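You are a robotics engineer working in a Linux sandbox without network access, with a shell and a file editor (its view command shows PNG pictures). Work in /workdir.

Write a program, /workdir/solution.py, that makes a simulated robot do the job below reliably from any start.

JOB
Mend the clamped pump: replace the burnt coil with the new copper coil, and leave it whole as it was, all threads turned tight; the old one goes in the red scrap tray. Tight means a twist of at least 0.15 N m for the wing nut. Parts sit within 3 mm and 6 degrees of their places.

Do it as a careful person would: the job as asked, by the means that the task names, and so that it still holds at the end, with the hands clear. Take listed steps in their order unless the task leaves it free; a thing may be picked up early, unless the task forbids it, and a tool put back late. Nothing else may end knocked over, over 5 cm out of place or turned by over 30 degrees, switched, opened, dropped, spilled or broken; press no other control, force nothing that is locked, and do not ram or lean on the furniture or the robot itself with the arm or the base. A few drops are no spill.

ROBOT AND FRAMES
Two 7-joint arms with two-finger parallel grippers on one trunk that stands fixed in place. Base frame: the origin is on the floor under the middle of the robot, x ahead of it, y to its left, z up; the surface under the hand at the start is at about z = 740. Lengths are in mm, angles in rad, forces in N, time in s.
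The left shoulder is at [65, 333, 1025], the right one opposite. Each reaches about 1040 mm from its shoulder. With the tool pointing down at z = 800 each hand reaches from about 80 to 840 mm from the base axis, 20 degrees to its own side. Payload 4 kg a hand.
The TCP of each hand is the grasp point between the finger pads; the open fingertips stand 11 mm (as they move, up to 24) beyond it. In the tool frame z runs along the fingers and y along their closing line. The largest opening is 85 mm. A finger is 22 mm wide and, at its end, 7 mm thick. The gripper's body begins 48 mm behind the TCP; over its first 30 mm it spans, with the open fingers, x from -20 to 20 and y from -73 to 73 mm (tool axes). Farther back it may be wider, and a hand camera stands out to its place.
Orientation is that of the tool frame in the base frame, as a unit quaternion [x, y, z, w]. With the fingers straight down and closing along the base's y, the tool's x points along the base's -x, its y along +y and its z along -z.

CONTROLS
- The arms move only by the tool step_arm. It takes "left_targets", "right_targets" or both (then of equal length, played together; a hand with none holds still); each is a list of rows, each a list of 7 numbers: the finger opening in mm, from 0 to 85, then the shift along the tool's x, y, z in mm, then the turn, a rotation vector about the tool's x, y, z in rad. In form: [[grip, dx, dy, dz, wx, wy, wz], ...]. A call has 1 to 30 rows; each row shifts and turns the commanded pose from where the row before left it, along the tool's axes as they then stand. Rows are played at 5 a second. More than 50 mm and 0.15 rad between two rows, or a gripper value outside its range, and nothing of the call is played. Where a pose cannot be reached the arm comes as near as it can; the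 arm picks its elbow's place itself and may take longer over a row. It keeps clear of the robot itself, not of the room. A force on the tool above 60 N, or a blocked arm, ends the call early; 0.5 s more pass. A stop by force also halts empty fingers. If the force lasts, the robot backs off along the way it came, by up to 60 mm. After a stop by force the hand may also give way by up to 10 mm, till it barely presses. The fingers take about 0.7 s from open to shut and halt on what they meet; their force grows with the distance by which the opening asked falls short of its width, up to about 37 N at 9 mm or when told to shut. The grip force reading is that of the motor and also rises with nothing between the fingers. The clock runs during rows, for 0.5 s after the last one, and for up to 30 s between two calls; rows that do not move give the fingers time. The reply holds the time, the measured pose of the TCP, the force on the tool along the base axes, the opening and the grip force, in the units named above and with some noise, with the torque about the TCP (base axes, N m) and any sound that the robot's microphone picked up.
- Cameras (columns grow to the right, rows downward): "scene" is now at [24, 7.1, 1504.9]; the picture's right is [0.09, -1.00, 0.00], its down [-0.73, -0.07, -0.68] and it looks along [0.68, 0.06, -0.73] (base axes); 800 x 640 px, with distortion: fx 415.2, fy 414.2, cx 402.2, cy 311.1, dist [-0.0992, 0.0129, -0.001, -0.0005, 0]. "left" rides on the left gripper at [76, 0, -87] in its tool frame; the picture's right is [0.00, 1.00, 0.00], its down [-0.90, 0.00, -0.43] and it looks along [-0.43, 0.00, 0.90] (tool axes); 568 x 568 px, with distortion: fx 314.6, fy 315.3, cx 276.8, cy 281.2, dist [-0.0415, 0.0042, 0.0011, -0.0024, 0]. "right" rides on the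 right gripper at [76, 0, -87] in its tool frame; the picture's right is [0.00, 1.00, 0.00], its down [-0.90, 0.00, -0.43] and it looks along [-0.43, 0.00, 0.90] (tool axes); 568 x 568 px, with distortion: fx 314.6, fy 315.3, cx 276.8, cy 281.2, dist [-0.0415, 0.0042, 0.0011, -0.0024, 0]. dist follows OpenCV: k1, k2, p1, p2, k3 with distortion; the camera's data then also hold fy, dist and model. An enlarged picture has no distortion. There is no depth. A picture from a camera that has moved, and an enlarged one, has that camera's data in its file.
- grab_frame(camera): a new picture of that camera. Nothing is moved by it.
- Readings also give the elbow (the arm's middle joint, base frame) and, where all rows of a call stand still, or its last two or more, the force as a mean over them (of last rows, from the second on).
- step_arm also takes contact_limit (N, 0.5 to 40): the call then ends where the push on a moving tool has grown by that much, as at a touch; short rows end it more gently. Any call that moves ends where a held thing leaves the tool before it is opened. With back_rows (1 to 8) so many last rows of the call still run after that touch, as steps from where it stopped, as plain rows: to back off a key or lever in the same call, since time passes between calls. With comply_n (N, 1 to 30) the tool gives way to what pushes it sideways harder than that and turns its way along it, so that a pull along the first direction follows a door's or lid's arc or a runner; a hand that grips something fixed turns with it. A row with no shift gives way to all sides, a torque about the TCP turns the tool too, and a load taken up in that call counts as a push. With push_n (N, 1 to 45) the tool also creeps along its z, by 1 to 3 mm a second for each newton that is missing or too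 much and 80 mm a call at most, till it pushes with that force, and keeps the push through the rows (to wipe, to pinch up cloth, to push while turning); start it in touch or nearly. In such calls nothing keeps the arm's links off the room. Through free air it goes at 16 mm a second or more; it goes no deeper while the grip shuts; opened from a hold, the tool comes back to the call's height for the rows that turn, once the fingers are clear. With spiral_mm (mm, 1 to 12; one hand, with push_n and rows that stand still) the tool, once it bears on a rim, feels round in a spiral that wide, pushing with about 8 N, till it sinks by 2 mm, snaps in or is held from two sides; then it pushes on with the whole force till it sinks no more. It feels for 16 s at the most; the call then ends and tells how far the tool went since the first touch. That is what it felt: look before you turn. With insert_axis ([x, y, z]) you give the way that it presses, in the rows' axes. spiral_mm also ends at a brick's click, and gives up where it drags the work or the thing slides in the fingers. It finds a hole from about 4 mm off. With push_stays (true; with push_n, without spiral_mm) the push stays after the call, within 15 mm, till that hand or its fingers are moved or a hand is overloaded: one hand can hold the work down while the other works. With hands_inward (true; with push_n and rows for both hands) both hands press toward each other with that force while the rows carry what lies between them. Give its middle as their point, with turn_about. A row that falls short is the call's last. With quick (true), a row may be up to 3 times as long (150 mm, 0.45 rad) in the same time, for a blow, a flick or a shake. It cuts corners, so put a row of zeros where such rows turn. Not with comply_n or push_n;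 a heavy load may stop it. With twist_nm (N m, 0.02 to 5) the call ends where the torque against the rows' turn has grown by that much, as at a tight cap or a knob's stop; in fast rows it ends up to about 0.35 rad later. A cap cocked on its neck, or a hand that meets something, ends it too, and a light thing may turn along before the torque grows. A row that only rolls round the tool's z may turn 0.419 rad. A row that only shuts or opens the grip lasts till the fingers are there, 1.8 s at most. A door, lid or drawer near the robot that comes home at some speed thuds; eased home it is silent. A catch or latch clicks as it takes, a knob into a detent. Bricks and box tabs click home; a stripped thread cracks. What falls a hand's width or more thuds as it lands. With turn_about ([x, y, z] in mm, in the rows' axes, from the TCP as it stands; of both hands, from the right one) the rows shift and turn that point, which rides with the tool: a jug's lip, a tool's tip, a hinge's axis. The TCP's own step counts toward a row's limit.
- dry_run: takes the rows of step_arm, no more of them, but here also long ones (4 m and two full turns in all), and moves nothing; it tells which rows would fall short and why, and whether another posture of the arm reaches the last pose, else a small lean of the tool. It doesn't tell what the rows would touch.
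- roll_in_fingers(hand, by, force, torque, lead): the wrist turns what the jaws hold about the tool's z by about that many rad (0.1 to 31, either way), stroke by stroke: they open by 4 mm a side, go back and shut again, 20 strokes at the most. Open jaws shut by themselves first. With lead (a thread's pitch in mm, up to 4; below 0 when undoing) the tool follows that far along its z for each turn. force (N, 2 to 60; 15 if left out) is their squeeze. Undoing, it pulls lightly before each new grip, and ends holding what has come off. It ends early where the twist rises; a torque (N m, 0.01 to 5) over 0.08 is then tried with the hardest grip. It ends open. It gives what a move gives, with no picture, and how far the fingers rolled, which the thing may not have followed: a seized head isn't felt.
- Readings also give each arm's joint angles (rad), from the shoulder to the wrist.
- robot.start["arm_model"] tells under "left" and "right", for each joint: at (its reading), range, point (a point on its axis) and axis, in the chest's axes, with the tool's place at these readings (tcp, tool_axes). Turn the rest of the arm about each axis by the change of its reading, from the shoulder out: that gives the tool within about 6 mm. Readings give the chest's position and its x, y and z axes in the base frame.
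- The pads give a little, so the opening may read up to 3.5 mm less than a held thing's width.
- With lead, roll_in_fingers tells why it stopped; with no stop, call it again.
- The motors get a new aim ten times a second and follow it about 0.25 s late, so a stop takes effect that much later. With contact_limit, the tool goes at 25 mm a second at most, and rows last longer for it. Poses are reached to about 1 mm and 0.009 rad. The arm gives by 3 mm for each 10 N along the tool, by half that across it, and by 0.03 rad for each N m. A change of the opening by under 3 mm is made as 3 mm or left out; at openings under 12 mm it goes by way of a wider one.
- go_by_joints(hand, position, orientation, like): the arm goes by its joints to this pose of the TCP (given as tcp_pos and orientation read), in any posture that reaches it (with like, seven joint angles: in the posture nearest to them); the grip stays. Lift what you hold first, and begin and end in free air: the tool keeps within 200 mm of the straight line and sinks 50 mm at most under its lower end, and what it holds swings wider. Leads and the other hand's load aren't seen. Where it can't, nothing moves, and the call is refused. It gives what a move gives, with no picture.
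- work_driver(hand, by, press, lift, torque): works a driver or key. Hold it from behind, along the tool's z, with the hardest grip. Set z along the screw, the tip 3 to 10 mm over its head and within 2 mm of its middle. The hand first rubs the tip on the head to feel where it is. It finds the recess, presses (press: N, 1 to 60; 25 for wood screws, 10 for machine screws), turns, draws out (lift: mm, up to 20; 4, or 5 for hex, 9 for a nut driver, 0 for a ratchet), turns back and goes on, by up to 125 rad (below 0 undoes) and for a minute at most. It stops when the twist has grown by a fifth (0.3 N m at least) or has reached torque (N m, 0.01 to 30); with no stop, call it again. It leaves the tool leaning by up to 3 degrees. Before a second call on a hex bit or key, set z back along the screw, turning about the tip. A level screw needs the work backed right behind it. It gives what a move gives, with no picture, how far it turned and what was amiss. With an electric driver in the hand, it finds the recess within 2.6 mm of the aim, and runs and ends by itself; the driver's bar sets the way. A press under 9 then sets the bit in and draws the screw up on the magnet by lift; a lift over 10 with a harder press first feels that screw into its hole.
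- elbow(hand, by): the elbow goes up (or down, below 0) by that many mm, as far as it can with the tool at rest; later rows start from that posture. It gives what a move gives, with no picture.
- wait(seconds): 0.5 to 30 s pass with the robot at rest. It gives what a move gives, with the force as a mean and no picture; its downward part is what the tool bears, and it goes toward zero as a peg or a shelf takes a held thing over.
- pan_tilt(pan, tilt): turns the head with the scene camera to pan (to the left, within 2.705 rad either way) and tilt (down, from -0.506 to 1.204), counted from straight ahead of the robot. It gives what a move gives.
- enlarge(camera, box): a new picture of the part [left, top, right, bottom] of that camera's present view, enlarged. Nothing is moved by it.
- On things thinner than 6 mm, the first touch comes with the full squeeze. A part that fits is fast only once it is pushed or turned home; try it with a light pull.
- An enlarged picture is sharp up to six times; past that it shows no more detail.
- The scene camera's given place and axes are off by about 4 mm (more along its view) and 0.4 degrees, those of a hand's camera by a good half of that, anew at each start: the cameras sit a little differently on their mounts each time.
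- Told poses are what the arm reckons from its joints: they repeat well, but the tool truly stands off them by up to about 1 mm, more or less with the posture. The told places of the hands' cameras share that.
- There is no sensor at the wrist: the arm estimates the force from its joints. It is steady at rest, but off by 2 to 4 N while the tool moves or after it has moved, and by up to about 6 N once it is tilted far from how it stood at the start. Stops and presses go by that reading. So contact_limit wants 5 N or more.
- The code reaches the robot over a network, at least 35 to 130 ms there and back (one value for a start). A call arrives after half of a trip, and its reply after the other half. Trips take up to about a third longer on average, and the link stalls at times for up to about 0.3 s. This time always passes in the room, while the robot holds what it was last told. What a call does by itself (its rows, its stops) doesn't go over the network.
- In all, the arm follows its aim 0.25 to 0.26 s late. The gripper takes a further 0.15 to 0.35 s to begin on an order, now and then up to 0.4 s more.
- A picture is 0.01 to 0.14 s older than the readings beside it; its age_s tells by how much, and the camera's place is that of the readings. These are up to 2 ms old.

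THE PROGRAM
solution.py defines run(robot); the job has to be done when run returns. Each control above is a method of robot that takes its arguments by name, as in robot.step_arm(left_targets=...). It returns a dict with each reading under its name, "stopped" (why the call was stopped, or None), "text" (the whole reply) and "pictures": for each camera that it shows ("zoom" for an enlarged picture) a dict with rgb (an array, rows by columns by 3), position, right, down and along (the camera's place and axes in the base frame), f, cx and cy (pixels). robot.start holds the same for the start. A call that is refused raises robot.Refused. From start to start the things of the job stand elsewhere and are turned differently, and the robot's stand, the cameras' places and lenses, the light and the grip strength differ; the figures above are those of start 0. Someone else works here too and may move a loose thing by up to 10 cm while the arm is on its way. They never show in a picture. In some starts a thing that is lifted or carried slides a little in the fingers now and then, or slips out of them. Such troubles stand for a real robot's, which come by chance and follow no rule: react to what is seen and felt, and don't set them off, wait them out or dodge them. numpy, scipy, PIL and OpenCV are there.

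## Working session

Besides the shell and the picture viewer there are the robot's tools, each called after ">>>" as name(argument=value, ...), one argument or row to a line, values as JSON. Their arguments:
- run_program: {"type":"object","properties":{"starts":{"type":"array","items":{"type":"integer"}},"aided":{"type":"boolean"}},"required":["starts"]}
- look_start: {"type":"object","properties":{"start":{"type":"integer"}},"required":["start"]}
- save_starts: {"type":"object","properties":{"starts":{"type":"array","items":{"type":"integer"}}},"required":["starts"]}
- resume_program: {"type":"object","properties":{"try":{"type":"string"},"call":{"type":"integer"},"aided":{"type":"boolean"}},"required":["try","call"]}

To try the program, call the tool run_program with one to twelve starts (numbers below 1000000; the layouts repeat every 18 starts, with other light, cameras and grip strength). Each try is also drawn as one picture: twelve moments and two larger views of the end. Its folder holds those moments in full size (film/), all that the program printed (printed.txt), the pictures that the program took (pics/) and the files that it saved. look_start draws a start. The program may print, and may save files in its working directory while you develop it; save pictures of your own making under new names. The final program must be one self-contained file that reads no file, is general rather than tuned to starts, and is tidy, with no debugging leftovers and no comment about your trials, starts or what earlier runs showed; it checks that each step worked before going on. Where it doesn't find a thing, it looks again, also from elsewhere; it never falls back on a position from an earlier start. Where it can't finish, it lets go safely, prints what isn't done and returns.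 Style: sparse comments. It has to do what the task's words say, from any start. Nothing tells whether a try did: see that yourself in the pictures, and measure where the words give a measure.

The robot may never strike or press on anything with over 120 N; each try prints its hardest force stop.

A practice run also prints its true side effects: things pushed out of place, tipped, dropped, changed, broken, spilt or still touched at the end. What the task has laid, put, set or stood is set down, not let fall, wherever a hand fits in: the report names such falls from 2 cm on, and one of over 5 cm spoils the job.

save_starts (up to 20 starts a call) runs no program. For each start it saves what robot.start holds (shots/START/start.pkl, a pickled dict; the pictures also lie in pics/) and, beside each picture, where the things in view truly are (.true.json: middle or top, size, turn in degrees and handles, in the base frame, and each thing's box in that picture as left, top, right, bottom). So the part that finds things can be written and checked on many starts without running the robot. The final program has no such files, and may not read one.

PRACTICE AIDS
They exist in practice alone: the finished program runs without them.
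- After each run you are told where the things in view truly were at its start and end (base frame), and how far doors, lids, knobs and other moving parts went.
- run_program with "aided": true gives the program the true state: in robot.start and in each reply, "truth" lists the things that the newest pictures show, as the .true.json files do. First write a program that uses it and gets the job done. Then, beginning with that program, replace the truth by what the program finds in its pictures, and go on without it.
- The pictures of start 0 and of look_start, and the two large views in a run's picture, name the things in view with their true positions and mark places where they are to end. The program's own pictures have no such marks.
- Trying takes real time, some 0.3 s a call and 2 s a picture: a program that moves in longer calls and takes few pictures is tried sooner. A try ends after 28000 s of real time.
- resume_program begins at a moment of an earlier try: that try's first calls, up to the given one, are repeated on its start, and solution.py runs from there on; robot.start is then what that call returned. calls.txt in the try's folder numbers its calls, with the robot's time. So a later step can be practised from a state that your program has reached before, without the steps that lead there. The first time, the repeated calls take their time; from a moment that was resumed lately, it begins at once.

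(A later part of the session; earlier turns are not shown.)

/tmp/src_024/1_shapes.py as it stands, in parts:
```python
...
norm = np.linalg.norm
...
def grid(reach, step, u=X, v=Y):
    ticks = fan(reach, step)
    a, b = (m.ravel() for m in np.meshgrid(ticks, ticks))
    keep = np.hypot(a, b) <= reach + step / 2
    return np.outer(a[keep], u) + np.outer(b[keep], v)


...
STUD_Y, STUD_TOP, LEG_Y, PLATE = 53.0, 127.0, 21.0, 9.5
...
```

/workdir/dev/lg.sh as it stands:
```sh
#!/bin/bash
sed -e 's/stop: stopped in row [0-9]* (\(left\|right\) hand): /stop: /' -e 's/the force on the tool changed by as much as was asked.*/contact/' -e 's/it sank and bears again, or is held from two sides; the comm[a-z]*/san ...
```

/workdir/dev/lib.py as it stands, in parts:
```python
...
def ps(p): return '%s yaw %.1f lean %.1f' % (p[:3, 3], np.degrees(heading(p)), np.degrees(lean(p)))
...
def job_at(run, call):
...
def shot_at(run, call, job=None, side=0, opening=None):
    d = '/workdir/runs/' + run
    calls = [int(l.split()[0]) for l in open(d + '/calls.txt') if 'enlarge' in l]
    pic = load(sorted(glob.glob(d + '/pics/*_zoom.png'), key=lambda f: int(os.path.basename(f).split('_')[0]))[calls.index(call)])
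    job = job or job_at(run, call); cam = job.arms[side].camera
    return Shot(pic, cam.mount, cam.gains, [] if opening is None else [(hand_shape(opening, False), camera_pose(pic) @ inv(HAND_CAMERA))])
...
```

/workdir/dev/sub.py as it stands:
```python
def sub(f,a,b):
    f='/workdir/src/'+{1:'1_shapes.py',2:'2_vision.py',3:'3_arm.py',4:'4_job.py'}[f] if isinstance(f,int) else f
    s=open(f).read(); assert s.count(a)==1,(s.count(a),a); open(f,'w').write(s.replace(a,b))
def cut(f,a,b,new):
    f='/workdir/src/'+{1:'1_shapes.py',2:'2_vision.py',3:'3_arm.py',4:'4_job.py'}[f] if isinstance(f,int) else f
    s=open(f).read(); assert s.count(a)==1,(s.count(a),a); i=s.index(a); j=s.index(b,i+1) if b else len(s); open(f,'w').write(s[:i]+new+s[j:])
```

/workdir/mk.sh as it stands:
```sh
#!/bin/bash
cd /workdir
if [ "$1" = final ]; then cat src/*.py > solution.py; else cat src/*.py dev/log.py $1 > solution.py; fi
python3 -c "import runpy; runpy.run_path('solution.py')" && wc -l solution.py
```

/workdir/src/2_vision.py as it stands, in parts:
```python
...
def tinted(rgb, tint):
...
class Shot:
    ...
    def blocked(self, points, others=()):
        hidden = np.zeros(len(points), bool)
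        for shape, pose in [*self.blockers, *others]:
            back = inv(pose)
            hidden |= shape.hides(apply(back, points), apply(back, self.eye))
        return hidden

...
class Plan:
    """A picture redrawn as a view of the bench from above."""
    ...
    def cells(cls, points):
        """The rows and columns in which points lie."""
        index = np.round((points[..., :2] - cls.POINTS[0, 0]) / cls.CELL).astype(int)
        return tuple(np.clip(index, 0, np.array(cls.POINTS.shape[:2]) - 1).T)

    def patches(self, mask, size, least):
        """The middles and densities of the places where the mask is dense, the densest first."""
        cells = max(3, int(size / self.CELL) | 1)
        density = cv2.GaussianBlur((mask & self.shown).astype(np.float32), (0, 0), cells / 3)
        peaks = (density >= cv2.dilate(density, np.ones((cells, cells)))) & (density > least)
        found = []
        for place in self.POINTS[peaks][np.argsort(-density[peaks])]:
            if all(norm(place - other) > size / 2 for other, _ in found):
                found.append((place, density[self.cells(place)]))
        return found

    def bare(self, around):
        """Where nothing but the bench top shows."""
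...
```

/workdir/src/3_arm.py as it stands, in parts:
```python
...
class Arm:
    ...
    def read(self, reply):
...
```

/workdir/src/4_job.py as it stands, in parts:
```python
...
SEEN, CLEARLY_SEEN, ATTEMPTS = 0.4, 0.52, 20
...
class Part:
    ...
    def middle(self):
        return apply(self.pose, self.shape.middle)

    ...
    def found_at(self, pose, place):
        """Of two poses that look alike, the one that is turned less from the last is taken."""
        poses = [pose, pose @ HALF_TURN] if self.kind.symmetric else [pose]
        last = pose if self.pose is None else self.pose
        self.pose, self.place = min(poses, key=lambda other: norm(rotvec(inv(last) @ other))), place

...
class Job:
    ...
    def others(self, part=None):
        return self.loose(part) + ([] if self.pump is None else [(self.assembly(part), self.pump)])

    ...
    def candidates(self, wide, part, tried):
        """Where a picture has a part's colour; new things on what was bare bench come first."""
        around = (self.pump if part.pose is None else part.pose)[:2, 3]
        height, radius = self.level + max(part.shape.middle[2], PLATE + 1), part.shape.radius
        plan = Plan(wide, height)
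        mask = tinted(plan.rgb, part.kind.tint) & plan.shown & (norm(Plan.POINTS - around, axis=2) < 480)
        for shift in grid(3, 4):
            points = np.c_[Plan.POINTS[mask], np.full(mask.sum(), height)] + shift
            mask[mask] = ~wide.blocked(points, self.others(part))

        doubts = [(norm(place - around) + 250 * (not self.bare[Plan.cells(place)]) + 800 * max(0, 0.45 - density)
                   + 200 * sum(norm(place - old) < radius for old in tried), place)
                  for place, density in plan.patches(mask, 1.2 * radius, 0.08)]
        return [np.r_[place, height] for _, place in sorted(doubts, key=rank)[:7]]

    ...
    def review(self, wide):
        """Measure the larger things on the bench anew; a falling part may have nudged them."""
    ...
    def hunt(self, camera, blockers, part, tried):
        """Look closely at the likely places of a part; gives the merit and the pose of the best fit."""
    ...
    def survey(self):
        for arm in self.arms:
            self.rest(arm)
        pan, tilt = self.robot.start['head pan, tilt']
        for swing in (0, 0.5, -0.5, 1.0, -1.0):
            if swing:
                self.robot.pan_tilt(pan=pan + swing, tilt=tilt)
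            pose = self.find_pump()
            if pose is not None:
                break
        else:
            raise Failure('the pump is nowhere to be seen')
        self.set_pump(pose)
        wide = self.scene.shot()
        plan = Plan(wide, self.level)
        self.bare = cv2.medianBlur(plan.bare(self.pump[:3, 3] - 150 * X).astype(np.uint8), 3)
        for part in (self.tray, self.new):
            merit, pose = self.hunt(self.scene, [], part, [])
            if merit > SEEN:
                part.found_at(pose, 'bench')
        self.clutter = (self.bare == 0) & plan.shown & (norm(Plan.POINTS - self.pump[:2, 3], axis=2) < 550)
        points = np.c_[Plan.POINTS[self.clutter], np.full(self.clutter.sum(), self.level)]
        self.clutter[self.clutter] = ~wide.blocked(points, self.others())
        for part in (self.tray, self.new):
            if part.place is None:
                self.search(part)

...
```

```bash
cd /workdir && cat /tmp/a.py; echo -----; cat dev/lib.py; echo ----; cat dev/log.py; echo ----; cat dev/gym.py; echo ---; cat dev/drop.py
```

```text
exec(open('/workdir/dev/lib.py').read())
run='030_start8'
calls = [int(l.split()[0]) for l in open('runs/'+run+'/calls.txt') if 'enlarge' in l and int(l.split()[0])>262]
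job = job_at(run, 262); nut = job.nuts[0]; nut.place=None
print(ps(job.new.pose), ps(nut.pose))
ims=[]
for c in calls:
    s = shot_at(run, c, job, 0, 85)
    if s.f > 500: continue
    job.review(s); print(ps(job.new.pose), ps(job.tray.pose)); im = draw(s, job.others(nut), str(c))
    cands = job.candidates(s, nut, [])
    for p in cands: cv2.circle(im, tuple(s.project(p).astype(int).tolist()), 12, (255,0,0), 1)
    uv = s.project(np.array([502,21,749.])).astype(int)
    x0,y0 = np.clip(uv-80,0,s.size-160)
    ims.append(cv2.resize(im[y0:y0+160,x0:x0+160],None,fx=2.5,fy=2.5)); print(c, s.size, uv, [np.round(p[:2]).tolist() for p in cands])
sheet(ims, 5)
-----
import glob, json, time, pickle, sys
for _f in sorted(glob.glob('/workdir/src/*.py')): exec(compile(open(_f).read(), _f, 'exec'))
np.set_printoptions(precision=2, suppress=True, linewidth=200)
def load(n):
    n = n[:-4] if n.endswith('.png') else n
    d = json.load(open(n + '.json'))
    d = {k: (np.array(v) if isinstance(v, list) else v) for k, v in d.items()}
    d['rgb'] = cv2.imread(n + '.png')[..., ::-1].copy()
    return d
def und(c):
    if 'dist' not in c: return c
    K=np.array([[c['f'],0,c['cx']],[0,c['fy'],c['cy']],[0,0,1]]);K2=K.copy();K2[1,1]=c['f']
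    return dict(c,rgb=cv2.undistort(c['rgb'],K,np.array(c['dist']),None,K2))
def draw(shot, things, text=''):
    im = shot.rgb.copy()
    for k, (shape, pose) in enumerate(things):
        _, uv, _ = shot.outline(shape, pose, things[:k] + things[k+1:], 4000)
        for u, v in uv: cv2.circle(im, (int(round(u)), int(round(v))), 0 if shot.scale(pose[:3,3]) < 3 else 1, [(0,255,0),(255,0,255),(0,255,255),(255,255,0)][k % 4], -1)
    cv2.putText(im, text, (4, 16), 0, 0.5, (255, 255, 0), 1)
    return im
def sheet(ims, cols=3, out='/tmp/m.png', size=None):
    if size: ims = [cv2.resize(i, (size, size * i.shape[0] // i.shape[1]), interpolation=cv2.INTER_AREA) for i in ims]
    h = max(i.shape[0] for i in ims); w = max(i.shape[1] for i in ims)
    ims = [np.pad(i, ((0, h - i.shape[0]), (0, w - i.shape[1]), (0, 0))) for i in ims]
    ims += [np.zeros_like(ims[0])] * (-len(ims) % cols)
    cv2.imwrite(out, np.vstack([np.hstack(ims[i:i + cols]) for i in range(0, len(ims), cols)])[..., ::-1])
def ps(p): return '%s yaw %.1f lean %.1f' % (p[:3, 3], np.degrees(heading(p)), np.degrees(lean(p)))
import os, re
class _R:
    Refused = Exception
    def __init__(s, start): s.start = start
def job_at(run, call):
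    d = '/workdir/runs/' + run
    n = max(int(f[5:9]) for f in os.listdir(d) if f.startswith('state') and int(f[5:9]) <= call)
    st = pickle.load(open(d + '/state%04d.pkl' % n, 'rb'))
    job = Job(_R(pickle.load(open(d + '/start.pkl', 'rb'))))
    shape = Plan.POINTS.shape[:2]; un = lambda a: np.unpackbits(a)[:shape[0] * shape[1]].reshape(shape)
    job.pump, job.level, job.bare, job.clutter = st['pump'], st['level'], un(st['bare']), un(st['clutter']) > 0
    if st['ring'] and job.ring not in job.parts: job.parts.append(job.ring)
    for p in job.parts: p.__dict__.update(st['parts'].get(p.name, {}))
    for a, s in zip(job.arms, st['arms']): a.camera.mount, a.calibrated, a.opening, a.resting = s
    return job
def shot_at(run, call, job=None, side=0, opening=None):
    d = '/workdir/runs/' + run
    calls = [int(l.split()[0]) for l in open(d + '/calls.txt') if 'enlarge' in l]
    pic = load(sorted(glob.glob(d + '/pics/*_zoom.png'), key=lambda f: int(os.path.basename(f).split('_')[0]))[calls.index(call)])
    job = job or job_at(run, call); cam = job.arms[side].camera
    return Shot(pic, cam.mount, cam.gains, [] if opening is None else [(hand_shape(opening, False), camera_pose(pic) @ inv(HAND_CAMERA))])
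def logged(run, pattern):
    """call and pose of logged matches"""
    out = []
    for l in open('/workdir/runs/' + run + '/printed.txt'):
        m = re.match(r' *(\d+) .*match (\w+) ([\d.]+) \(tint [\d.]+\) \[(.*)\] y(\S+) l(\S+)', l)
        if m and m[2] == pattern: out.append((int(m[1]), float(m[3]), np.array(m[4].split(), float), float(m[5]), float(m[6])))
    return out
----


# ==== dev logging
import traceback, time as _time
np.set_printoptions(precision=1, suppress=True, linewidth=220)
_S = dict(t=0, n=0, truth=[], calls=0, depth=0)
def _ps(p): return 'None' if p is None else '%s y%.1f l%.1f' % (p[:3, 3], np.degrees(heading(p)), np.degrees(lean(p)))
def _log(*a): print('%4d %6.1f' % (_S['calls'], _S['t']), ' ' * _S['depth'], *a, flush=True)
_NAMES = {'left wing nut': 'wing nut', 'right wing nut': 'wing nut', 'cover': 'volute cover', 'new coil': 'new copper coil', 'scrap tray': 'red scrap tray'}
def _tr(part):
    out = [t for t in _S['truth'] if t['name'] == _NAMES.get(part.name, part.name) and 'centre' in t]
    if not out or part.pose is None: return ''
    t = min(out, key=lambda t: norm(np.array(t['centre']) - part.middle))
    return 'TRUE %s foot %s y%s t%s' % (t['centre'][:2], t['foot_top_z'][0], t['yaw'] + 90, t['tilt'])
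class _Robot:
    def __init__(s, r): s._r = r; s.start = r.start; s.Refused = r.Refused
    def __getattr__(s, n):
        f = getattr(s._r, n)
        def g(**k):
            rep = f(**k); _S['calls'] += 1
            _S['t'] = rep.get('time_s', _S['t']); _S['truth'] = rep.get('truth', _S['truth'])
            extra = [l for l in rep['text'].split('\n') if l.startswith(('sound', 'heard', 'micro')) or 'thud' in l or 'crack' in l or 'click' in l]
            if rep.get('stopped') or extra: _log('  stop:', (rep.get('stopped') or '')[:90], extra or '', [l for l in rep['text'].split('\n') if 'first touch' in l] or '')
            job = _S.get('job'); _S['F'] = {s: rep.get(s + '_ft_force') for s in ('left', 'right')}
            for t in rep.get('truth', []):
                if 'centre' not in t or t['name'] in ('pump impeller', 'seal ring', 'wing nut', 'thumb nut', 'shop towel'): continue
                if sum(u['name'] == t['name'] for u in rep['truth']) > 1: continue
                old = _S.setdefault('last', {}).get(t['name']); now = np.r_[t['centre'], t['yaw'] / 1.5]
                busy = _S.get('busy') is not None and _NAMES.get(_S['busy'].name, _S['busy'].name) == t['name']
                if old is not None and not busy and 1.5 < norm(now - old[0]) < 100 and not old[2]: _log('  TRUE MOVED', t['name'], now - old[0], 'since', old[1])
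                _S['last'][t['name']] = (now, _S['calls'], busy)
            for arm in job.arms if job and _S['truth'] else []:
                if arm.load and arm.load.place == 'hand' and arm.side + '_tcp_pos' in rep:
                    tool = frame(rep[arm.side + '_tcp_pos'], Rotation.from_quat(rep[arm.side + '_orientation']).as_matrix())
                    out = [t for t in _S['truth'] if t['name'] == _NAMES.get(arm.load.name, arm.load.name) and 'centre' in t]
                    if not out: continue
                    t = min(out, key=lambda t: norm(np.array(t['centre']) - tool[:3, 3]))
                    rel = apply(inv(tool), t['centre']); old = _S.get('rel')
                    if old is None or old[0] is not arm.load.grip or old[2] is not arm.load: _S['rel'] = (arm.load.grip, rel, arm.load)
                    elif norm(rel - old[1]) > 3:
                        _log('  TRUE SLIDE', arm.load.name, rel - old[1], 'tilt', t['tilt'], 'foot', t['foot_top_z'][0]); _S['rel'] = (arm.load.grip, rel, arm.load)
                if not arm.load: _S['rel'] = None if not any(a.load for a in job.arms) else _S.get('rel')
            return rep
        return g
def _draw(shot, shape, pose, others, text):
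    im = shot.rgb.copy()
    for u, v in shot.outline(shape, pose, others)[1]: cv2.circle(im, (int(round(u)), int(round(v))), 1, (0, 255, 0), -1)
    cv2.putText(im, text, (4, 34), 0, 0.7, (255, 255, 0), 2)
    cv2.imwrite('v%04d.jpg' % _S['calls'], im[..., ::-1], [1, 80])
_match = match
def match(shot, shape, poses, shifts, step, play, others=(), axes=np.eye(3), keep=4):
    t = _time.process_time()
    m, p = _match(shot, shape, poses, shifts, step, play, others, axes, keep)
    name = next((k for k, v in globals().items() if v is shape), 'PUMP')
    _log('  match %s %.2f (tint %.2f)' % (name, m, shot.tint_share(shape, p, others)), _ps(p), 'cpu %.1f' % (_time.process_time() - t))
    _draw(shot, shape, p, others, '%s %.2f' % (name, m))
    return m, p
def _wrap(name, after=None):
    f = getattr(Job, name)
    def g(self, *a, **k):
        words = [x.name if isinstance(x, Part) else x.side if isinstance(x, Arm) else x for x in a if isinstance(x, (Part, Arm, str, int, float))]
        if after is None: _log(name, *words)
        if name == 'take': _S['busy'] = a[1]
        _S['depth'] += 1
        try: r = f(self, *a, **k)
        finally: _S['depth'] -= 1
        if after: _log(name, *words, '->', *after(self, r, *a))
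        return r
    setattr(Job, name, g)
for _n in ('deliver', 'search', 'take', 'set_down', 'insert', 'unscrew', 'start_thread', 'tighten', 'tell_coils', 'hunt_on_pump'): _wrap(_n)
_wrap('calibrate', lambda s, r, arm: (_ps(s.pump), arm.camera.mount[:3, 3], rotvec(arm.camera.mount) * 1000))
_wrap('search', lambda s, r, part: (part.place, _ps(part.pose), _tr(part)))
_wrap('refit_pump', lambda s, r, *a: (_ps(s.pump),))
_wrap('look', lambda s, r, arm, part: (r, _ps(part.pose), _tr(part)))
_wrap('look_at_load', lambda s, r, arm: (r, 'slid', (arm.load.in_hand @ arm.load.grip.pose)[:3, 3], np.degrees(rotvec(arm.load.in_hand @ arm.load.grip.pose)), _ps(arm.load.pose), _tr(arm.load)))
_wrap('lower', lambda s, r, arm, goal, lim: ('gap %.1f' % r, 'off', (arm.load.pose - goal)[:2, 3], _tr(arm.load)))
_wrap('feel_in', lambda s, r, arm, goal: ('gap %.1f' % r, 'off', (arm.load.pose - goal)[:2, 3], _tr(arm.load)))
_wrap('shut_on', lambda s, r, arm, part, grip: (arm.width, arm.pose[:3, 3], 'j', arm.joints, _tr(part)))
_wrap("turn_nut", lambda s, r, arm, *a: ("%.2f" % arm.load.unscrewed, "w", arm.width, "Mz %.2f" % arm.moment[2]) + ((arm.pose[:3, 3], _tr(arm.load)) if abs(a[0]) > 2 else ()))
_wrap('comes_off', lambda s, r, arm: (r, arm.pose[:3, 3]))
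_wrap('let_go', lambda s, r, arm, place: ('Mz %.2f' % arm.moment[2],))
_wrap('plan', lambda s, r, part, grips, goals: (len(grips), len(goals), r and '%s w%.1f flaw %.1f low %d slant %.0f roll %.0f -> lean %.0f' % (r[0].side, r[1].width, r[1].flaw, r[1].low, np.degrees(slant(part.pose @ r[1].pose)), np.degrees(np.arcsin((part.pose @ r[1].pose)[2, 1])), np.degrees(lean(part.stance(inv(r[1].pose)))))))
_so = Job.shut_on
def _so2(self, arm, part, grip):
    o = arm.open_to
    def spy(w):
        o(w)
        if w == 0: _S['w'] = arm.width
    arm.open_to = spy
    try: _so(self, arm, part, grip)
    except Mishap: _log('MISS width', _S.get('w'), 'for %.1f' % grip.width, _tr(part)); raise
    finally: del arm.open_to
Job.shut_on = _so2
_mv, _se = Arm.move, Arm.settle
def _why(f, word):
    def g(self, target, *a, **k):
        try: return f(self, target, *a, **k)
        except Mishap as m:
            if word in str(m): _log('WHY', word, self.side, 'at', self.pose[:3, 3], 'tool z', self.pose[:3, 2] * 100, 'x', self.pose[:3, 0] * 100, 'short', (target - self.pose)[:3, 3], np.degrees(rotvec(inv(self.pose) @ target)), 'j', self.joints, 'want', self.posture(target), 'F', _S.get('F', {}).get(self.side))
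            raise
    return g
Arm.move, Arm.settle = _why(_mv, 'met'), _why(_se, 'short')
_wrap('make_room'); _wrap('check_housing')
import pickle as _pk
def _dump(job):
    if any(a.load for a in job.arms) or job.clutter is None: return
    st = dict(pump=job.pump, level=job.level, bare=np.packbits(job.bare), clutter=np.packbits(job.clutter), step=_S.get('step'), ring=job.ring in job.parts, calls=_S['calls'],
              parts={p.name: {k: getattr(p, k) for k in ('pose', 'place', 'unscrewed', 'slack', 'seat')} for p in job.parts},
              arms=[(a.camera.mount, a.calibrated, a.opening, a.resting) for a in job.arms], D=_S.get('D'))
    _pk.dump(st, open('state%04d.pkl' % _S['calls'], 'wb'))
_free = Job.free_hands
def _fh(self): _free(self); _dump(self)
Job.free_hands = _fh
_steps = Job.steps
def _st(self):
    def mark(i, f):
        def g(): _S['step'] = i; f()
        return g
    return [(n, mark(i, f)) for i, (n, f) in enumerate(_steps(self))][_S.get('from', 0):]
Job.steps = _st
_init = Job.__init__
def _i(self, r):
    if 'RESUME' not in globals():
        _init(self, r); _S['job'] = self
        return _pk.dump({k: v for k, v in r.start.items() if k != 'truth'}, open('start.pkl', 'wb'))
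    now, r.start = r.start, _pk.loads(RESUME[0]); st = _pk.loads(RESUME[1])
    _pk.dump(r.start, open('start.pkl', 'wb'))
    _init(self, r); _S['job'] = self
    shape = Plan.POINTS.shape[:2]; un = lambda a: np.unpackbits(a)[:shape[0] * shape[1]].reshape(shape)
    self.pump, self.level, self.bare, self.clutter = st['pump'], st['level'], un(st['bare']), un(st['clutter']) > 0
    if st['ring']: self.parts.append(self.ring); self.housing.shape = BARE_HOUSING
    for p in self.parts: p.__dict__.update(st['parts'][p.name])
    if 'left_tcp_pos' not in now: now = r.wait(seconds=0.5); _S['calls'] = 1
    for a, s in zip(self.arms, st['arms']): a.camera.mount, a.calibrated, a.opening, a.resting = s; a.read(now)
    _S['from'], _S['D'] = st['step'], st['D']; _S['calls'] += st['calls']
    if st['ring'] and st['step'] == 11: self.parts.remove(self.ring)
Job.__init__ = _i
_run = run
def run(robot):
    try: _run(_Robot(robot))
    except Exception: traceback.print_exc(); print(traceback.format_exc())
    _log('END'); print('\n' * 3000)
----

# ==== dev: drop a part again and again beside the pump and stand it up
def _gym(self):
    rng = np.random.default_rng(int(abs(self.robot.start['left_tcp_pos'][0]) * 10) + SEED)
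    part = {'nut': self.nuts[0], 'coil': self.new, 'cover': self.cover, 'housing': self.housing, 'bridge': self.bridge}[WHAT]
    for k in range(ROUNDS):
        while True:
            grips = part.kind.grips
            if LIE: grips = [g for g in part.makeshift_grips() if g.width > 29 and slant(part.pose @ g.pose) < -0.2] or grips
            choice = self.plan(part, grips, self.spots(part)) or self.plan(part, part.kind.grips, self.spots(part))
            if choice is None: return _log('NO PLAN')
            arm, grip = choice
            try:
                if self.take(arm, part, grip): break
            except Mishap as m:
                print('Trying again', m); self.free_hands()
                if part.place is None: self.search(part)
        for _ in range(300):
            p = self.pump[:3, 3] + (rng.uniform(-200, 20), rng.uniform(-200, 200), 0)
            tool = arm.facing(np.r_[p[:2], self.level + rng.uniform(90, 160)], rng.uniform(-2, 2)) @ frame(axes=turn(Y * rng.uniform(-0.6, 0.9)))
            if LIE: tool = arm.facing(np.r_[p[:2], self.level + rng.uniform(45, 60)], rng.uniform(-2, 2)) @ frame(axes=turn(Y * rng.uniform(0.8, 1.0)) @ turn(Z * rng.uniform(-0.5, 0.5)))
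            if arm.posture(tool) is not None and arm.posture(raised(tool, 100)) is not None and self.strain(arm, part, grip, tool, tool @ part.in_hand) < 9 and norm(p - self.tray.pose[:3, 3]) > 110 and not self.over_pump(p) and (self.bare[Plan.cells(p)]): break
        try:
            self.travel(arm, tool)
            self.robot.step_arm(**{arm.side + '_targets': [[min(85, arm.width + 10.), 0, 0, 0, 0, 0, 0]] * 6})
            arm.play(STILL * 4)
        except Mishap: pass
        if arm.load: part.place, arm.load = None, None
        _log('DROP', k); t0, n = _S['t'], 0
        for n in range(10):
            try:
                self.free_hands()
                if part.place is None: self.search(part)
                if part.place != 'pump' and lean(part.pose) < 0.05 and self.plan(part, part.kind.grips, self.spots(part)): break
                if not self.carry(part, 'bench'): self.make_room(part)
            except Mishap as m: print('Trying again:', m)
        part.tried.clear()
        _log('STOOD after', n, 'in %.0f s' % (_S['t'] - t0), _tr(part))
def _gsteps(self):
    all_ = _steps(self)
    return all_[:{'nut': 2, 'coil': 1, 'cover': 4, 'housing': 5, 'bridge': 6}[WHAT]] + [('gym', functools.partial(_gym, self))]
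Job.steps = _gsteps
SEED, WHAT, ROUNDS, LIE = 2, 'nut', 6, True
---

# ==== dev: practice drops near the pump
_D = dict(rng=None, key=None, near=None)
_S.setdefault('D', None)
_play = Arm.play
def _dplay(self, rows, **o):
    part = self.load
    if not part or part.place != 'hand' or 'push_n' in o or 'twist_nm' in o or o.get('contact_limit', 20) < 20: return _play(self, rows, **o)
    job = _S['job']
    if _S['D'] is None: _S['D'] = {}
    if _D['rng'] is None: _D['rng'] = np.random.default_rng(int(abs(job.robot.start['left_tcp_pos'][0]) * 10) + SEED)
    rng = _D['rng']
    if _D['key'] is not _D.get('new'):
        _D['key'] = _D.get('new'); _D['way'] = 0
        out = apart(part.pose, job.pump @ part.seat) < 10
        n = _S['D'].get(part.name, 0)
        _D['near'], _D['at'] = (rng.uniform(0, 70), rng.uniform(0, 30)) if not out else (200, rng.uniform(20, 140))
        if n >= COUNT.get(part.name.split()[-1], 0) or (out and rng.random() > OUT) or _D['flaw']: _D['at'] = 1e9
    pose = self.pose.copy()
    for k, row in enumerate(rows):
        pose = pose @ frame(row[:3], turn(row[3:]))
        if apart(pose @ part.in_hand, job.pump @ part.seat) < _D['near'] + 3: _D['way'] += norm(row[:3])
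        if _D['way'] > _D['at']:
            _D['at'] = 1e9; _S['D'][part.name] = _S['D'].get(part.name, 0) + 1
            stop = _play(self, rows[:k + 1], **o)
            rel = apply(inv(job.pump), part.pose[:3, 3])
            self.robot.step_arm(**{self.side + '_targets': [[min(85, self.width + 10.), 0, 0, 0, 0, 0, 0]] * 6})
            seen = ''
            for cam in (self.side, 'scene'):
                if not seen: self.robot.grab_frame(camera=cam)
                for t in _S['truth']:
                    if t['name'] == _NAMES.get(part.name, part.name) and 'centre' in t and not seen and not any(p is not part and p.shape is part.shape and norm(p.middle - t['centre']) < 8 for p in job.nuts):
                        seen = 'rest %s foot %.0f tilt %s went %.0f' % (apply(inv(job.pump), t['centre']), t['foot_top_z'][0] - 740, t['tilt'], norm(np.array(t['centre'][:2]) - part.middle[:2]))
            _log('DROP', part.name, 'from', rel, seen)
            return _play(self, STILL * 3)
    return _play(self, rows, **o)
Arm.play = _dplay
_shut = Job.shut_on
def _dshut(self, arm, part, grip): _D['new'] = object(); _D['flaw'] = grip.flaw; return _shut(self, arm, part, grip)
Job.shut_on = _dshut
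def _skip(self, nut): nut.slack = False; return True
Job.tighten = _skip
SEED, OUT = 0, 0.3
COUNT = dict(nut=2, cover=1, housing=1, bridge=1, coil=1)
```

```bash
cd /workdir && cat > /tmp/a2.py <<'EOF'
exec(open('/workdir/dev/lib.py').read())
run='030_start8'
calls = [int(l.split()[0]) for l in open('runs/'+run+'/calls.txt') if 'enlarge' in l and int(l.split()[0])>262]
job = job_at(run, 262); part = nut = job.nuts[0]; nut.place=None
print(ps(job.new.pose), ps(nut.pose), ps(job.pump))
self = job
for c in calls:
    wide = shot_at(run, c, job, 0, 85)
    if wide.f > 500: continue
    job.review(wide)
    around = (self.pump if part.pose is None else part.pose)[:2, 3]
    height, radius = self.level + max(part.shape.middle[2], PLATE + 1), part.shape.radius
    plan = Plan(wide, height)
    mask = tinted(plan.rgb, part.kind.tint) & plan.shown & (norm(Plan.POINTS - around, axis=2) < 480)
    for shift in grid(3, 4):
        points = np.c_[Plan.POINTS[mask], np.full(mask.sum(), height)] + shift
        mask[mask] = ~wide.blocked(points, self.others(part))
    out = [(norm(place - around) + 250 * (not self.bare[Plan.cells(place)]) + 800 * max(0, 0.45 - density), place, density, self.bare[Plan.cells(place)]) for place, density in plan.patches(mask, 1.2 * radius, 0.08)]
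    out.sort(key=rank)
    print(c, len(out))
    for i, (d, p, de, b) in enumerate(out):
        if i < 8 or norm(p - (502, 21)) < 20: print('   ', i, '%.0f' % d, p, '%.2f' % de, b, '<<<' if norm(p - (502, 21)) < 20 else '')
EOF
python3 /tmp/a2.py
```

```text
[482.71   8.74 739.97] yaw 31.0 lean 0.0 [567.19 170.85 878.93] yaw -23.1 lean 74.5 [618.37 150.13 739.69] yaw 0.0 lean 0.0
266 29
    0 161 [565. 115.] 0.32 1 
    1 165 [565.  187.5] 0.26 1 
    2 209 [565.   87.5] 0.29 1 
    3 283 [655. 440.] 0.71 1 
    4 286 [482.5  80. ] 0.25 1 
    5 302 [552.5 472.5] 1.00 1 
    6 337 [657.5  65. ] 0.20 1 
    7 412 [507.5  20. ] 0.59 0 <<<
275 37
    0 177 [562.5 192.5] 0.26 1 
    1 259 [562.5 107.5] 0.21 1 
    2 271 [562.5 140. ] 0.15 1 
    3 302 [552.5 472.5] 1.00 1 
    4 332 [565.  70.] 0.16 1 
    5 361 [602.5 530. ] 0.85 1 
    6 369 [612.5  65. ] 0.13 1 
    7 377 [630.  65.] 0.13 1 
    10 438 [505.   22.5] 0.42 0 <<<
284 130
    0 148 [562.5 165. ] 0.27 1 
    1 198 [562.5 210. ] 0.25 1 
    2 280 [637.5  65. ] 0.26 1 
    3 358 [820.  -82.5] 1.00 1 
    4 372 [832.5 -90. ] 1.00 1 
    5 374 [842.5 -82.5] 1.00 1 
    6 383 [842.5 -95. ] 1.00 1 
    7 385 [855. -85.] 1.00 1 
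    14 409 [505.  25.] 0.57 0 <<<
293 42
    0 187 [567.5 135. ] 0.26 1 
    1 217 [565. 210.] 0.23 1 
    2 277 [395.  142.5] 0.32 1 
    3 300 [550. 470.] 1.00 1 
    4 310 [640.  472.5] 1.00 1 
    5 358 [597.5 527.5] 0.60 1 
    6 364 [637.5 527.5] 0.80 1 
    7 391 [510.  557.5] 0.68 1 
    11 404 [505.  30.] 0.50 0 <<<
302 82
    0 160 [562.5 165. ] 0.26 1 
    1 171 [565.  152.5] 0.26 1 
    2 184 [565. 140.] 0.26 1 
    3 201 [565.  122.5] 0.26 1 
    4 214 [565. 110.] 0.26 1 
    5 260 [567.5  65. ] 0.26 1 
    6 292 [557.5 462.5] 1.00 1 
    7 309 [555. 480.] 1.00 1 
    13 413 [505.  20.] 0.49 0 <<<
311 37
    0 166 [560.  90.] 0.34 1 
    1 193 [655.  342.5] 0.45 1 
    2 234 [697.5 365. ] 1.00 1 
    3 261 [682.5 405. ] 1.00 1 
    4 299 [557.5 470. ] 1.00 1 
    5 338 [630.  502.5] 0.94 1 
    6 390 [595. 560.] 0.99 1 
    7 411 [505.   22.5] 0.58 0 <<<
320 21
    0 177 [560.  147.5] 0.26 1 
    1 232 [562.5 230. ] 0.23 1 
    2 244 [562.5  72.5] 0.27 1 
    3 360 [602.5  62.5] 0.14 1 
    4 380 [ 332.5 -127.5] 0.62 1 
    5 392 [ 365. -135.] 0.42 1 
    6 667 [150.  167.5] 0.99 0 
    7 667 [150. 180.] 0.99 0 
329 47
    0 62 [562.5 232.5] 0.57 1 
    1 69 [567.5 152.5] 0.39 1 
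    2 287 [660.  442.5] 0.86 1 
    3 288 [535. 210.] 0.15 1 
    4 294 [562.5 465. ] 1.00 1 
    5 333 [630.  497.5] 1.00 1 
    6 370 [505. 235.] 0.10 1 
    7 384 [617.5 240. ] 0.39 0 
338 44
    0 239 [572.5  65. ] 0.28 1 
    1 257 [562.5  87.5] 0.23 1 
    2 270 [612.5  62.5] 0.26 1 
    3 336 [240.   92.5] 0.63 1 
    4 355 [225.   77.5] 0.69 1 
    5 412 [507.5  20. ] 0.61 0 <<<
    6 433 [ 895.  -112.5] 1.00 1 
    7 472 [ 427.5 -280. ] 0.46 1 
```

```bash
cd /workdir && cp -r src /tmp/src_031 && cat > /tmp/e.py <<'EOF'
exec(open('/workdir/dev/sub.py').read())
sub(2, '''        """The middles and densities of the places where the mask is dense, the densest first."""
        cells = max(3, int(size / self.CELL) | 1)
        density = cv2.GaussianBlur((mask & self.shown).astype(np.float32), (0, 0), cells / 3)
''', '''        """The places where the mask is dense, the densest first, and how far they stand out from what is round them."""
        cells = max(3, int(size / self.CELL) | 1)
        density, around = (cv2.GaussianBlur(np.float32(mask & self.shown), (0, 0), cells / n) for n in (3, 1))
''')
sub(2, "found.append((place, density[self.cells(place)]))", "found.append((place, (density - around)[self.cells(place)]))")
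sub(4, '''        doubts = [(norm(place - around) + 250 * (not self.bare[Plan.cells(place)]) + 800 * max(0, 0.45 - density)
                   + 200 * sum(norm(place - old) < radius for old in tried), place)
                  for place, density in plan.patches(mask, 1.2 * radius, 0.08)]
''', '''        doubts = [(norm(place - around) + 200 * self.clutter[Plan.cells(place)] + 800 * max(0, 0.4 - contrast)
                   + 200 * sum(norm(place - old) < radius for old in tried), place)
                  for place, contrast in plan.patches(mask, 1.2 * radius, 0.08)]
''')
sub(4, '''            mask[mask] = ~wide.blocked(points, self.others(part))

''', '''            mask[mask] = ~wide.blocked(points, self.others(part))
''')
sub(4, '''        for part in (self.tray, self.new):
            merit, pose = self.hunt(self.scene, [], part, [])
            if merit > SEEN:
                part.found_at(pose, 'bench')
        self.clutter = (self.bare == 0) & plan.shown & (norm(Plan.POINTS - self.pump[:2, 3], axis=2) < 550)
''', '''        self.clutter = (self.bare == 0) & plan.shown & (norm(Plan.POINTS - self.pump[:2, 3], axis=2) < 550)
        for part in (self.tray, self.new):
            merit, pose = self.hunt(self.scene, [], part, [])
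            if merit > SEEN:
                part.found_at(pose, 'bench')
''')
EOF
python3 /tmp/e.py && sed -i 's/250 \* (not self.bare\[Plan.cells(place)\]) + 800 \* max(0, 0.45 - density)/200 * self.clutter[Plan.cells(place)] + 800 * max(0, 0.4 - density)/; s/self.bare\[Plan.cells(place)\]) for/self.clutter[Plan.cells(place)]) for/; s/i < 8 or/i < 3 or/' /tmp/a2.py && python3 /tmp/a2.py; cat dev/hunteval.py; cat dev/sum.sh
```

```text
[482.71   8.74 739.97] yaw 31.0 lean 0.0 [567.19 170.85 878.93] yaw -23.1 lean 74.5 [618.37 150.13 739.69] yaw 0.0 lean 0.0
266 29
    0 162 [507.5  20. ] 0.47 False <<<
    1 181 [565.  187.5] 0.20 False 
    2 186 [565. 115.] 0.24 False 
275 37
    0 198 [562.5 192.5] 0.18 False 
    1 210 [505.   22.5] 0.34 False <<<
    2 267 [562.5 107.5] 0.15 False 
284 130
    0 153 [562.5 165. ] 0.22 False 
    1 159 [505.  25.] 0.45 False <<<
    2 225 [562.5 210. ] 0.17 False 
293 42
    0 165 [505.  30.] 0.39 False <<<
    1 195 [572.5 237.5] 0.24 False 
    2 220 [567.5 135. ] 0.17 False 
302 82
    0 169 [505.  20.] 0.39 False <<<
    1 174 [590.  232.5] 0.26 False 
    2 191 [562.5 165. ] 0.17 False 
311 37
    0 161 [505.   22.5] 0.45 False <<<
    1 192 [560.  90.] 0.26 False 
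    2 241 [672.5 202.5] 0.24 False 
320 21
    0 207 [560.  147.5] 0.17 False 
    1 230 [562.5 230. ] 0.19 False 
    2 272 [562.5  72.5] 0.18 False 
329 47
    0 62 [562.5 232.5] 0.40 False 
    1 88 [567.5 152.5] 0.31 False 
    2 200 [617.5 240. ] 0.26 False 
338 44
    0 162 [507.5  20. ] 0.49 False <<<
    1 271 [572.5  65. ] 0.19 False 
    2 271 [562.5  87.5] 0.17 False 
exec(open('/workdir/dev/lib.py').read())
import os, re
from multiprocessing import Pool
H = pickle.load(open('/tmp/hunts.pkl', 'rb'))
def zooms(run):
    calls = [int(l.split()[0]) for l in open(run + '/calls.txt') if 'enlarge' in l]
    files = sorted(glob.glob(run + '/pics/*_zoom.png'), key=lambda f: int(os.path.basename(f).split('_')[0]))
    return dict(zip(calls, files))
SEATS = dict(cover=(COVER, (0, 0, 112)), housing=(HOUSING, (0, 0, 73)), bridge=(BRIDGE, (0, 0, 62)), burnt=(BURNT_COIL, (0, -21, 24)))
def one(arg):
    c, call = arg
    f = zooms(c['run']).get(call)
    if not f: return None
    pic = load(f)
    start = load(c['run'] + '/pics/000_left')
    shot = Shot(pic, np.eye(4), white_balance(start['rgb']))
    tool = shot.told @ inv(HAND_CAMERA)
    shot.blockers = [(hand_shape(85, False), tool)]
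    pump = frame(c['pump'][0], turn(Z * np.radians(c['pump'][1])))
    asm = joined([(STAND, np.eye(4)), (COIL, frame((0, 21, 24)))] + [(SEATS[k][0], frame(SEATS[k][1])) for k in c['seated']])
    job = Job.__new__(Job); job.pump = pump; job.level = 740.5; job.tray = Part('t', 'tray')
    part = Part('p', c['kind'])
    ray = shot.rays(shot.size[None] / 2)[0]; height = 740.5 + max(part.shape.middle[2], 10.5)
    point = shot.eye + ray * (height - shot.eye[2]) / ray[2]
    if norm(point[:2] - c['true']) < 35 + part.shape.radius * 0.5: point[:2] = c['true'] + np.clip(point[:2] - c['true'], -15, 15)
    radius, step = part.shape.radius, max(1.5, part.shape.radius / 20)
    turns = np.arange(0, PI if part.kind.symmetric else 2 * PI, 2 * step / radius)
    res = []
    for play, sides in [(ON_BENCH, [np.eye(3)]), (ASKEW, part.kind.sides)]:
        angles = turns if play is ON_BENCH else np.arange(0, 2 * PI, turns[1])
        poses = [job.standing(part, frame(point, turn(Z * angle) @ side) @ frame(-part.shape.middle)) for angle in angles for side in sides]
        res.append(match(shot, part.shape, poses, grid(0.5 * radius + 15, step), step, play, [(asm, pump)], keep=8))
    m, p = max(res, key=rank)
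    d = norm(apply(p, part.shape.middle)[:2] - c['true'])
    cv2.imwrite('/tmp/he/%s_%d.jpg' % (c['run'][-7:], call), draw(shot, [(part.shape, p)], '%s %.2f' % (c['kind'], m))[..., ::-1])
    return c['run'][-7:], call, c['kind'], c['tilt'], m, np.degrees(lean(p)), d
if __name__ == '__main__':
    os.makedirs('/tmp/he', exist_ok=True)
    work = [(c, s) for c in H for s in c['shots'][:9] if c['foot'] not in (744, 764)]
    with Pool(2) as pool: R = [r for r in pool.map(one, work, 1) if r]
    pickle.dump(R, open('/tmp/he/%s.pkl' % sys.argv[1], 'wb'))
    ok = lambda r: r[6] < 25 and min(abs(r[5] - r[3]), abs(180 - r[5] - r[3]) if r[2] == 'bridge' else 99) < 12
    print('TRUE', *['%s/%d %s t%d %.2f;' % (r[0][5:], r[1], r[2], r[3], r[4]) for r in sorted(R, key=lambda r: r[4]) if ok(r)])
    print('FALSE', *['%s/%d %s t%d %.2f l%d d%d;' % (r[0][5:], r[1], r[2], r[3], r[4], r[5], r[6]) for r in sorted(R, key=lambda r: -r[4]) if not ok(r)][:30])
#!/bin/bash
for d in /workdir/runs/$1_*; do s=${d##*_}; echo "== $s $(grep END $d/printed.txt)"; /workdir/dev/lg.sh $1 $s | grep 'WHY\|MISS\|SLIDE\|MOVED\|DROP\|make_room\|Trying\|Stopped\|search\|feel_in\|look .* False\|load.*False\|thud\|crack\|tight at\|Error\|Traceback' | cut -c1-150 | head -${2:-14}; done
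```

```bash
cd /workdir && ./mk.sh
```

```text
1791 solution.py
```

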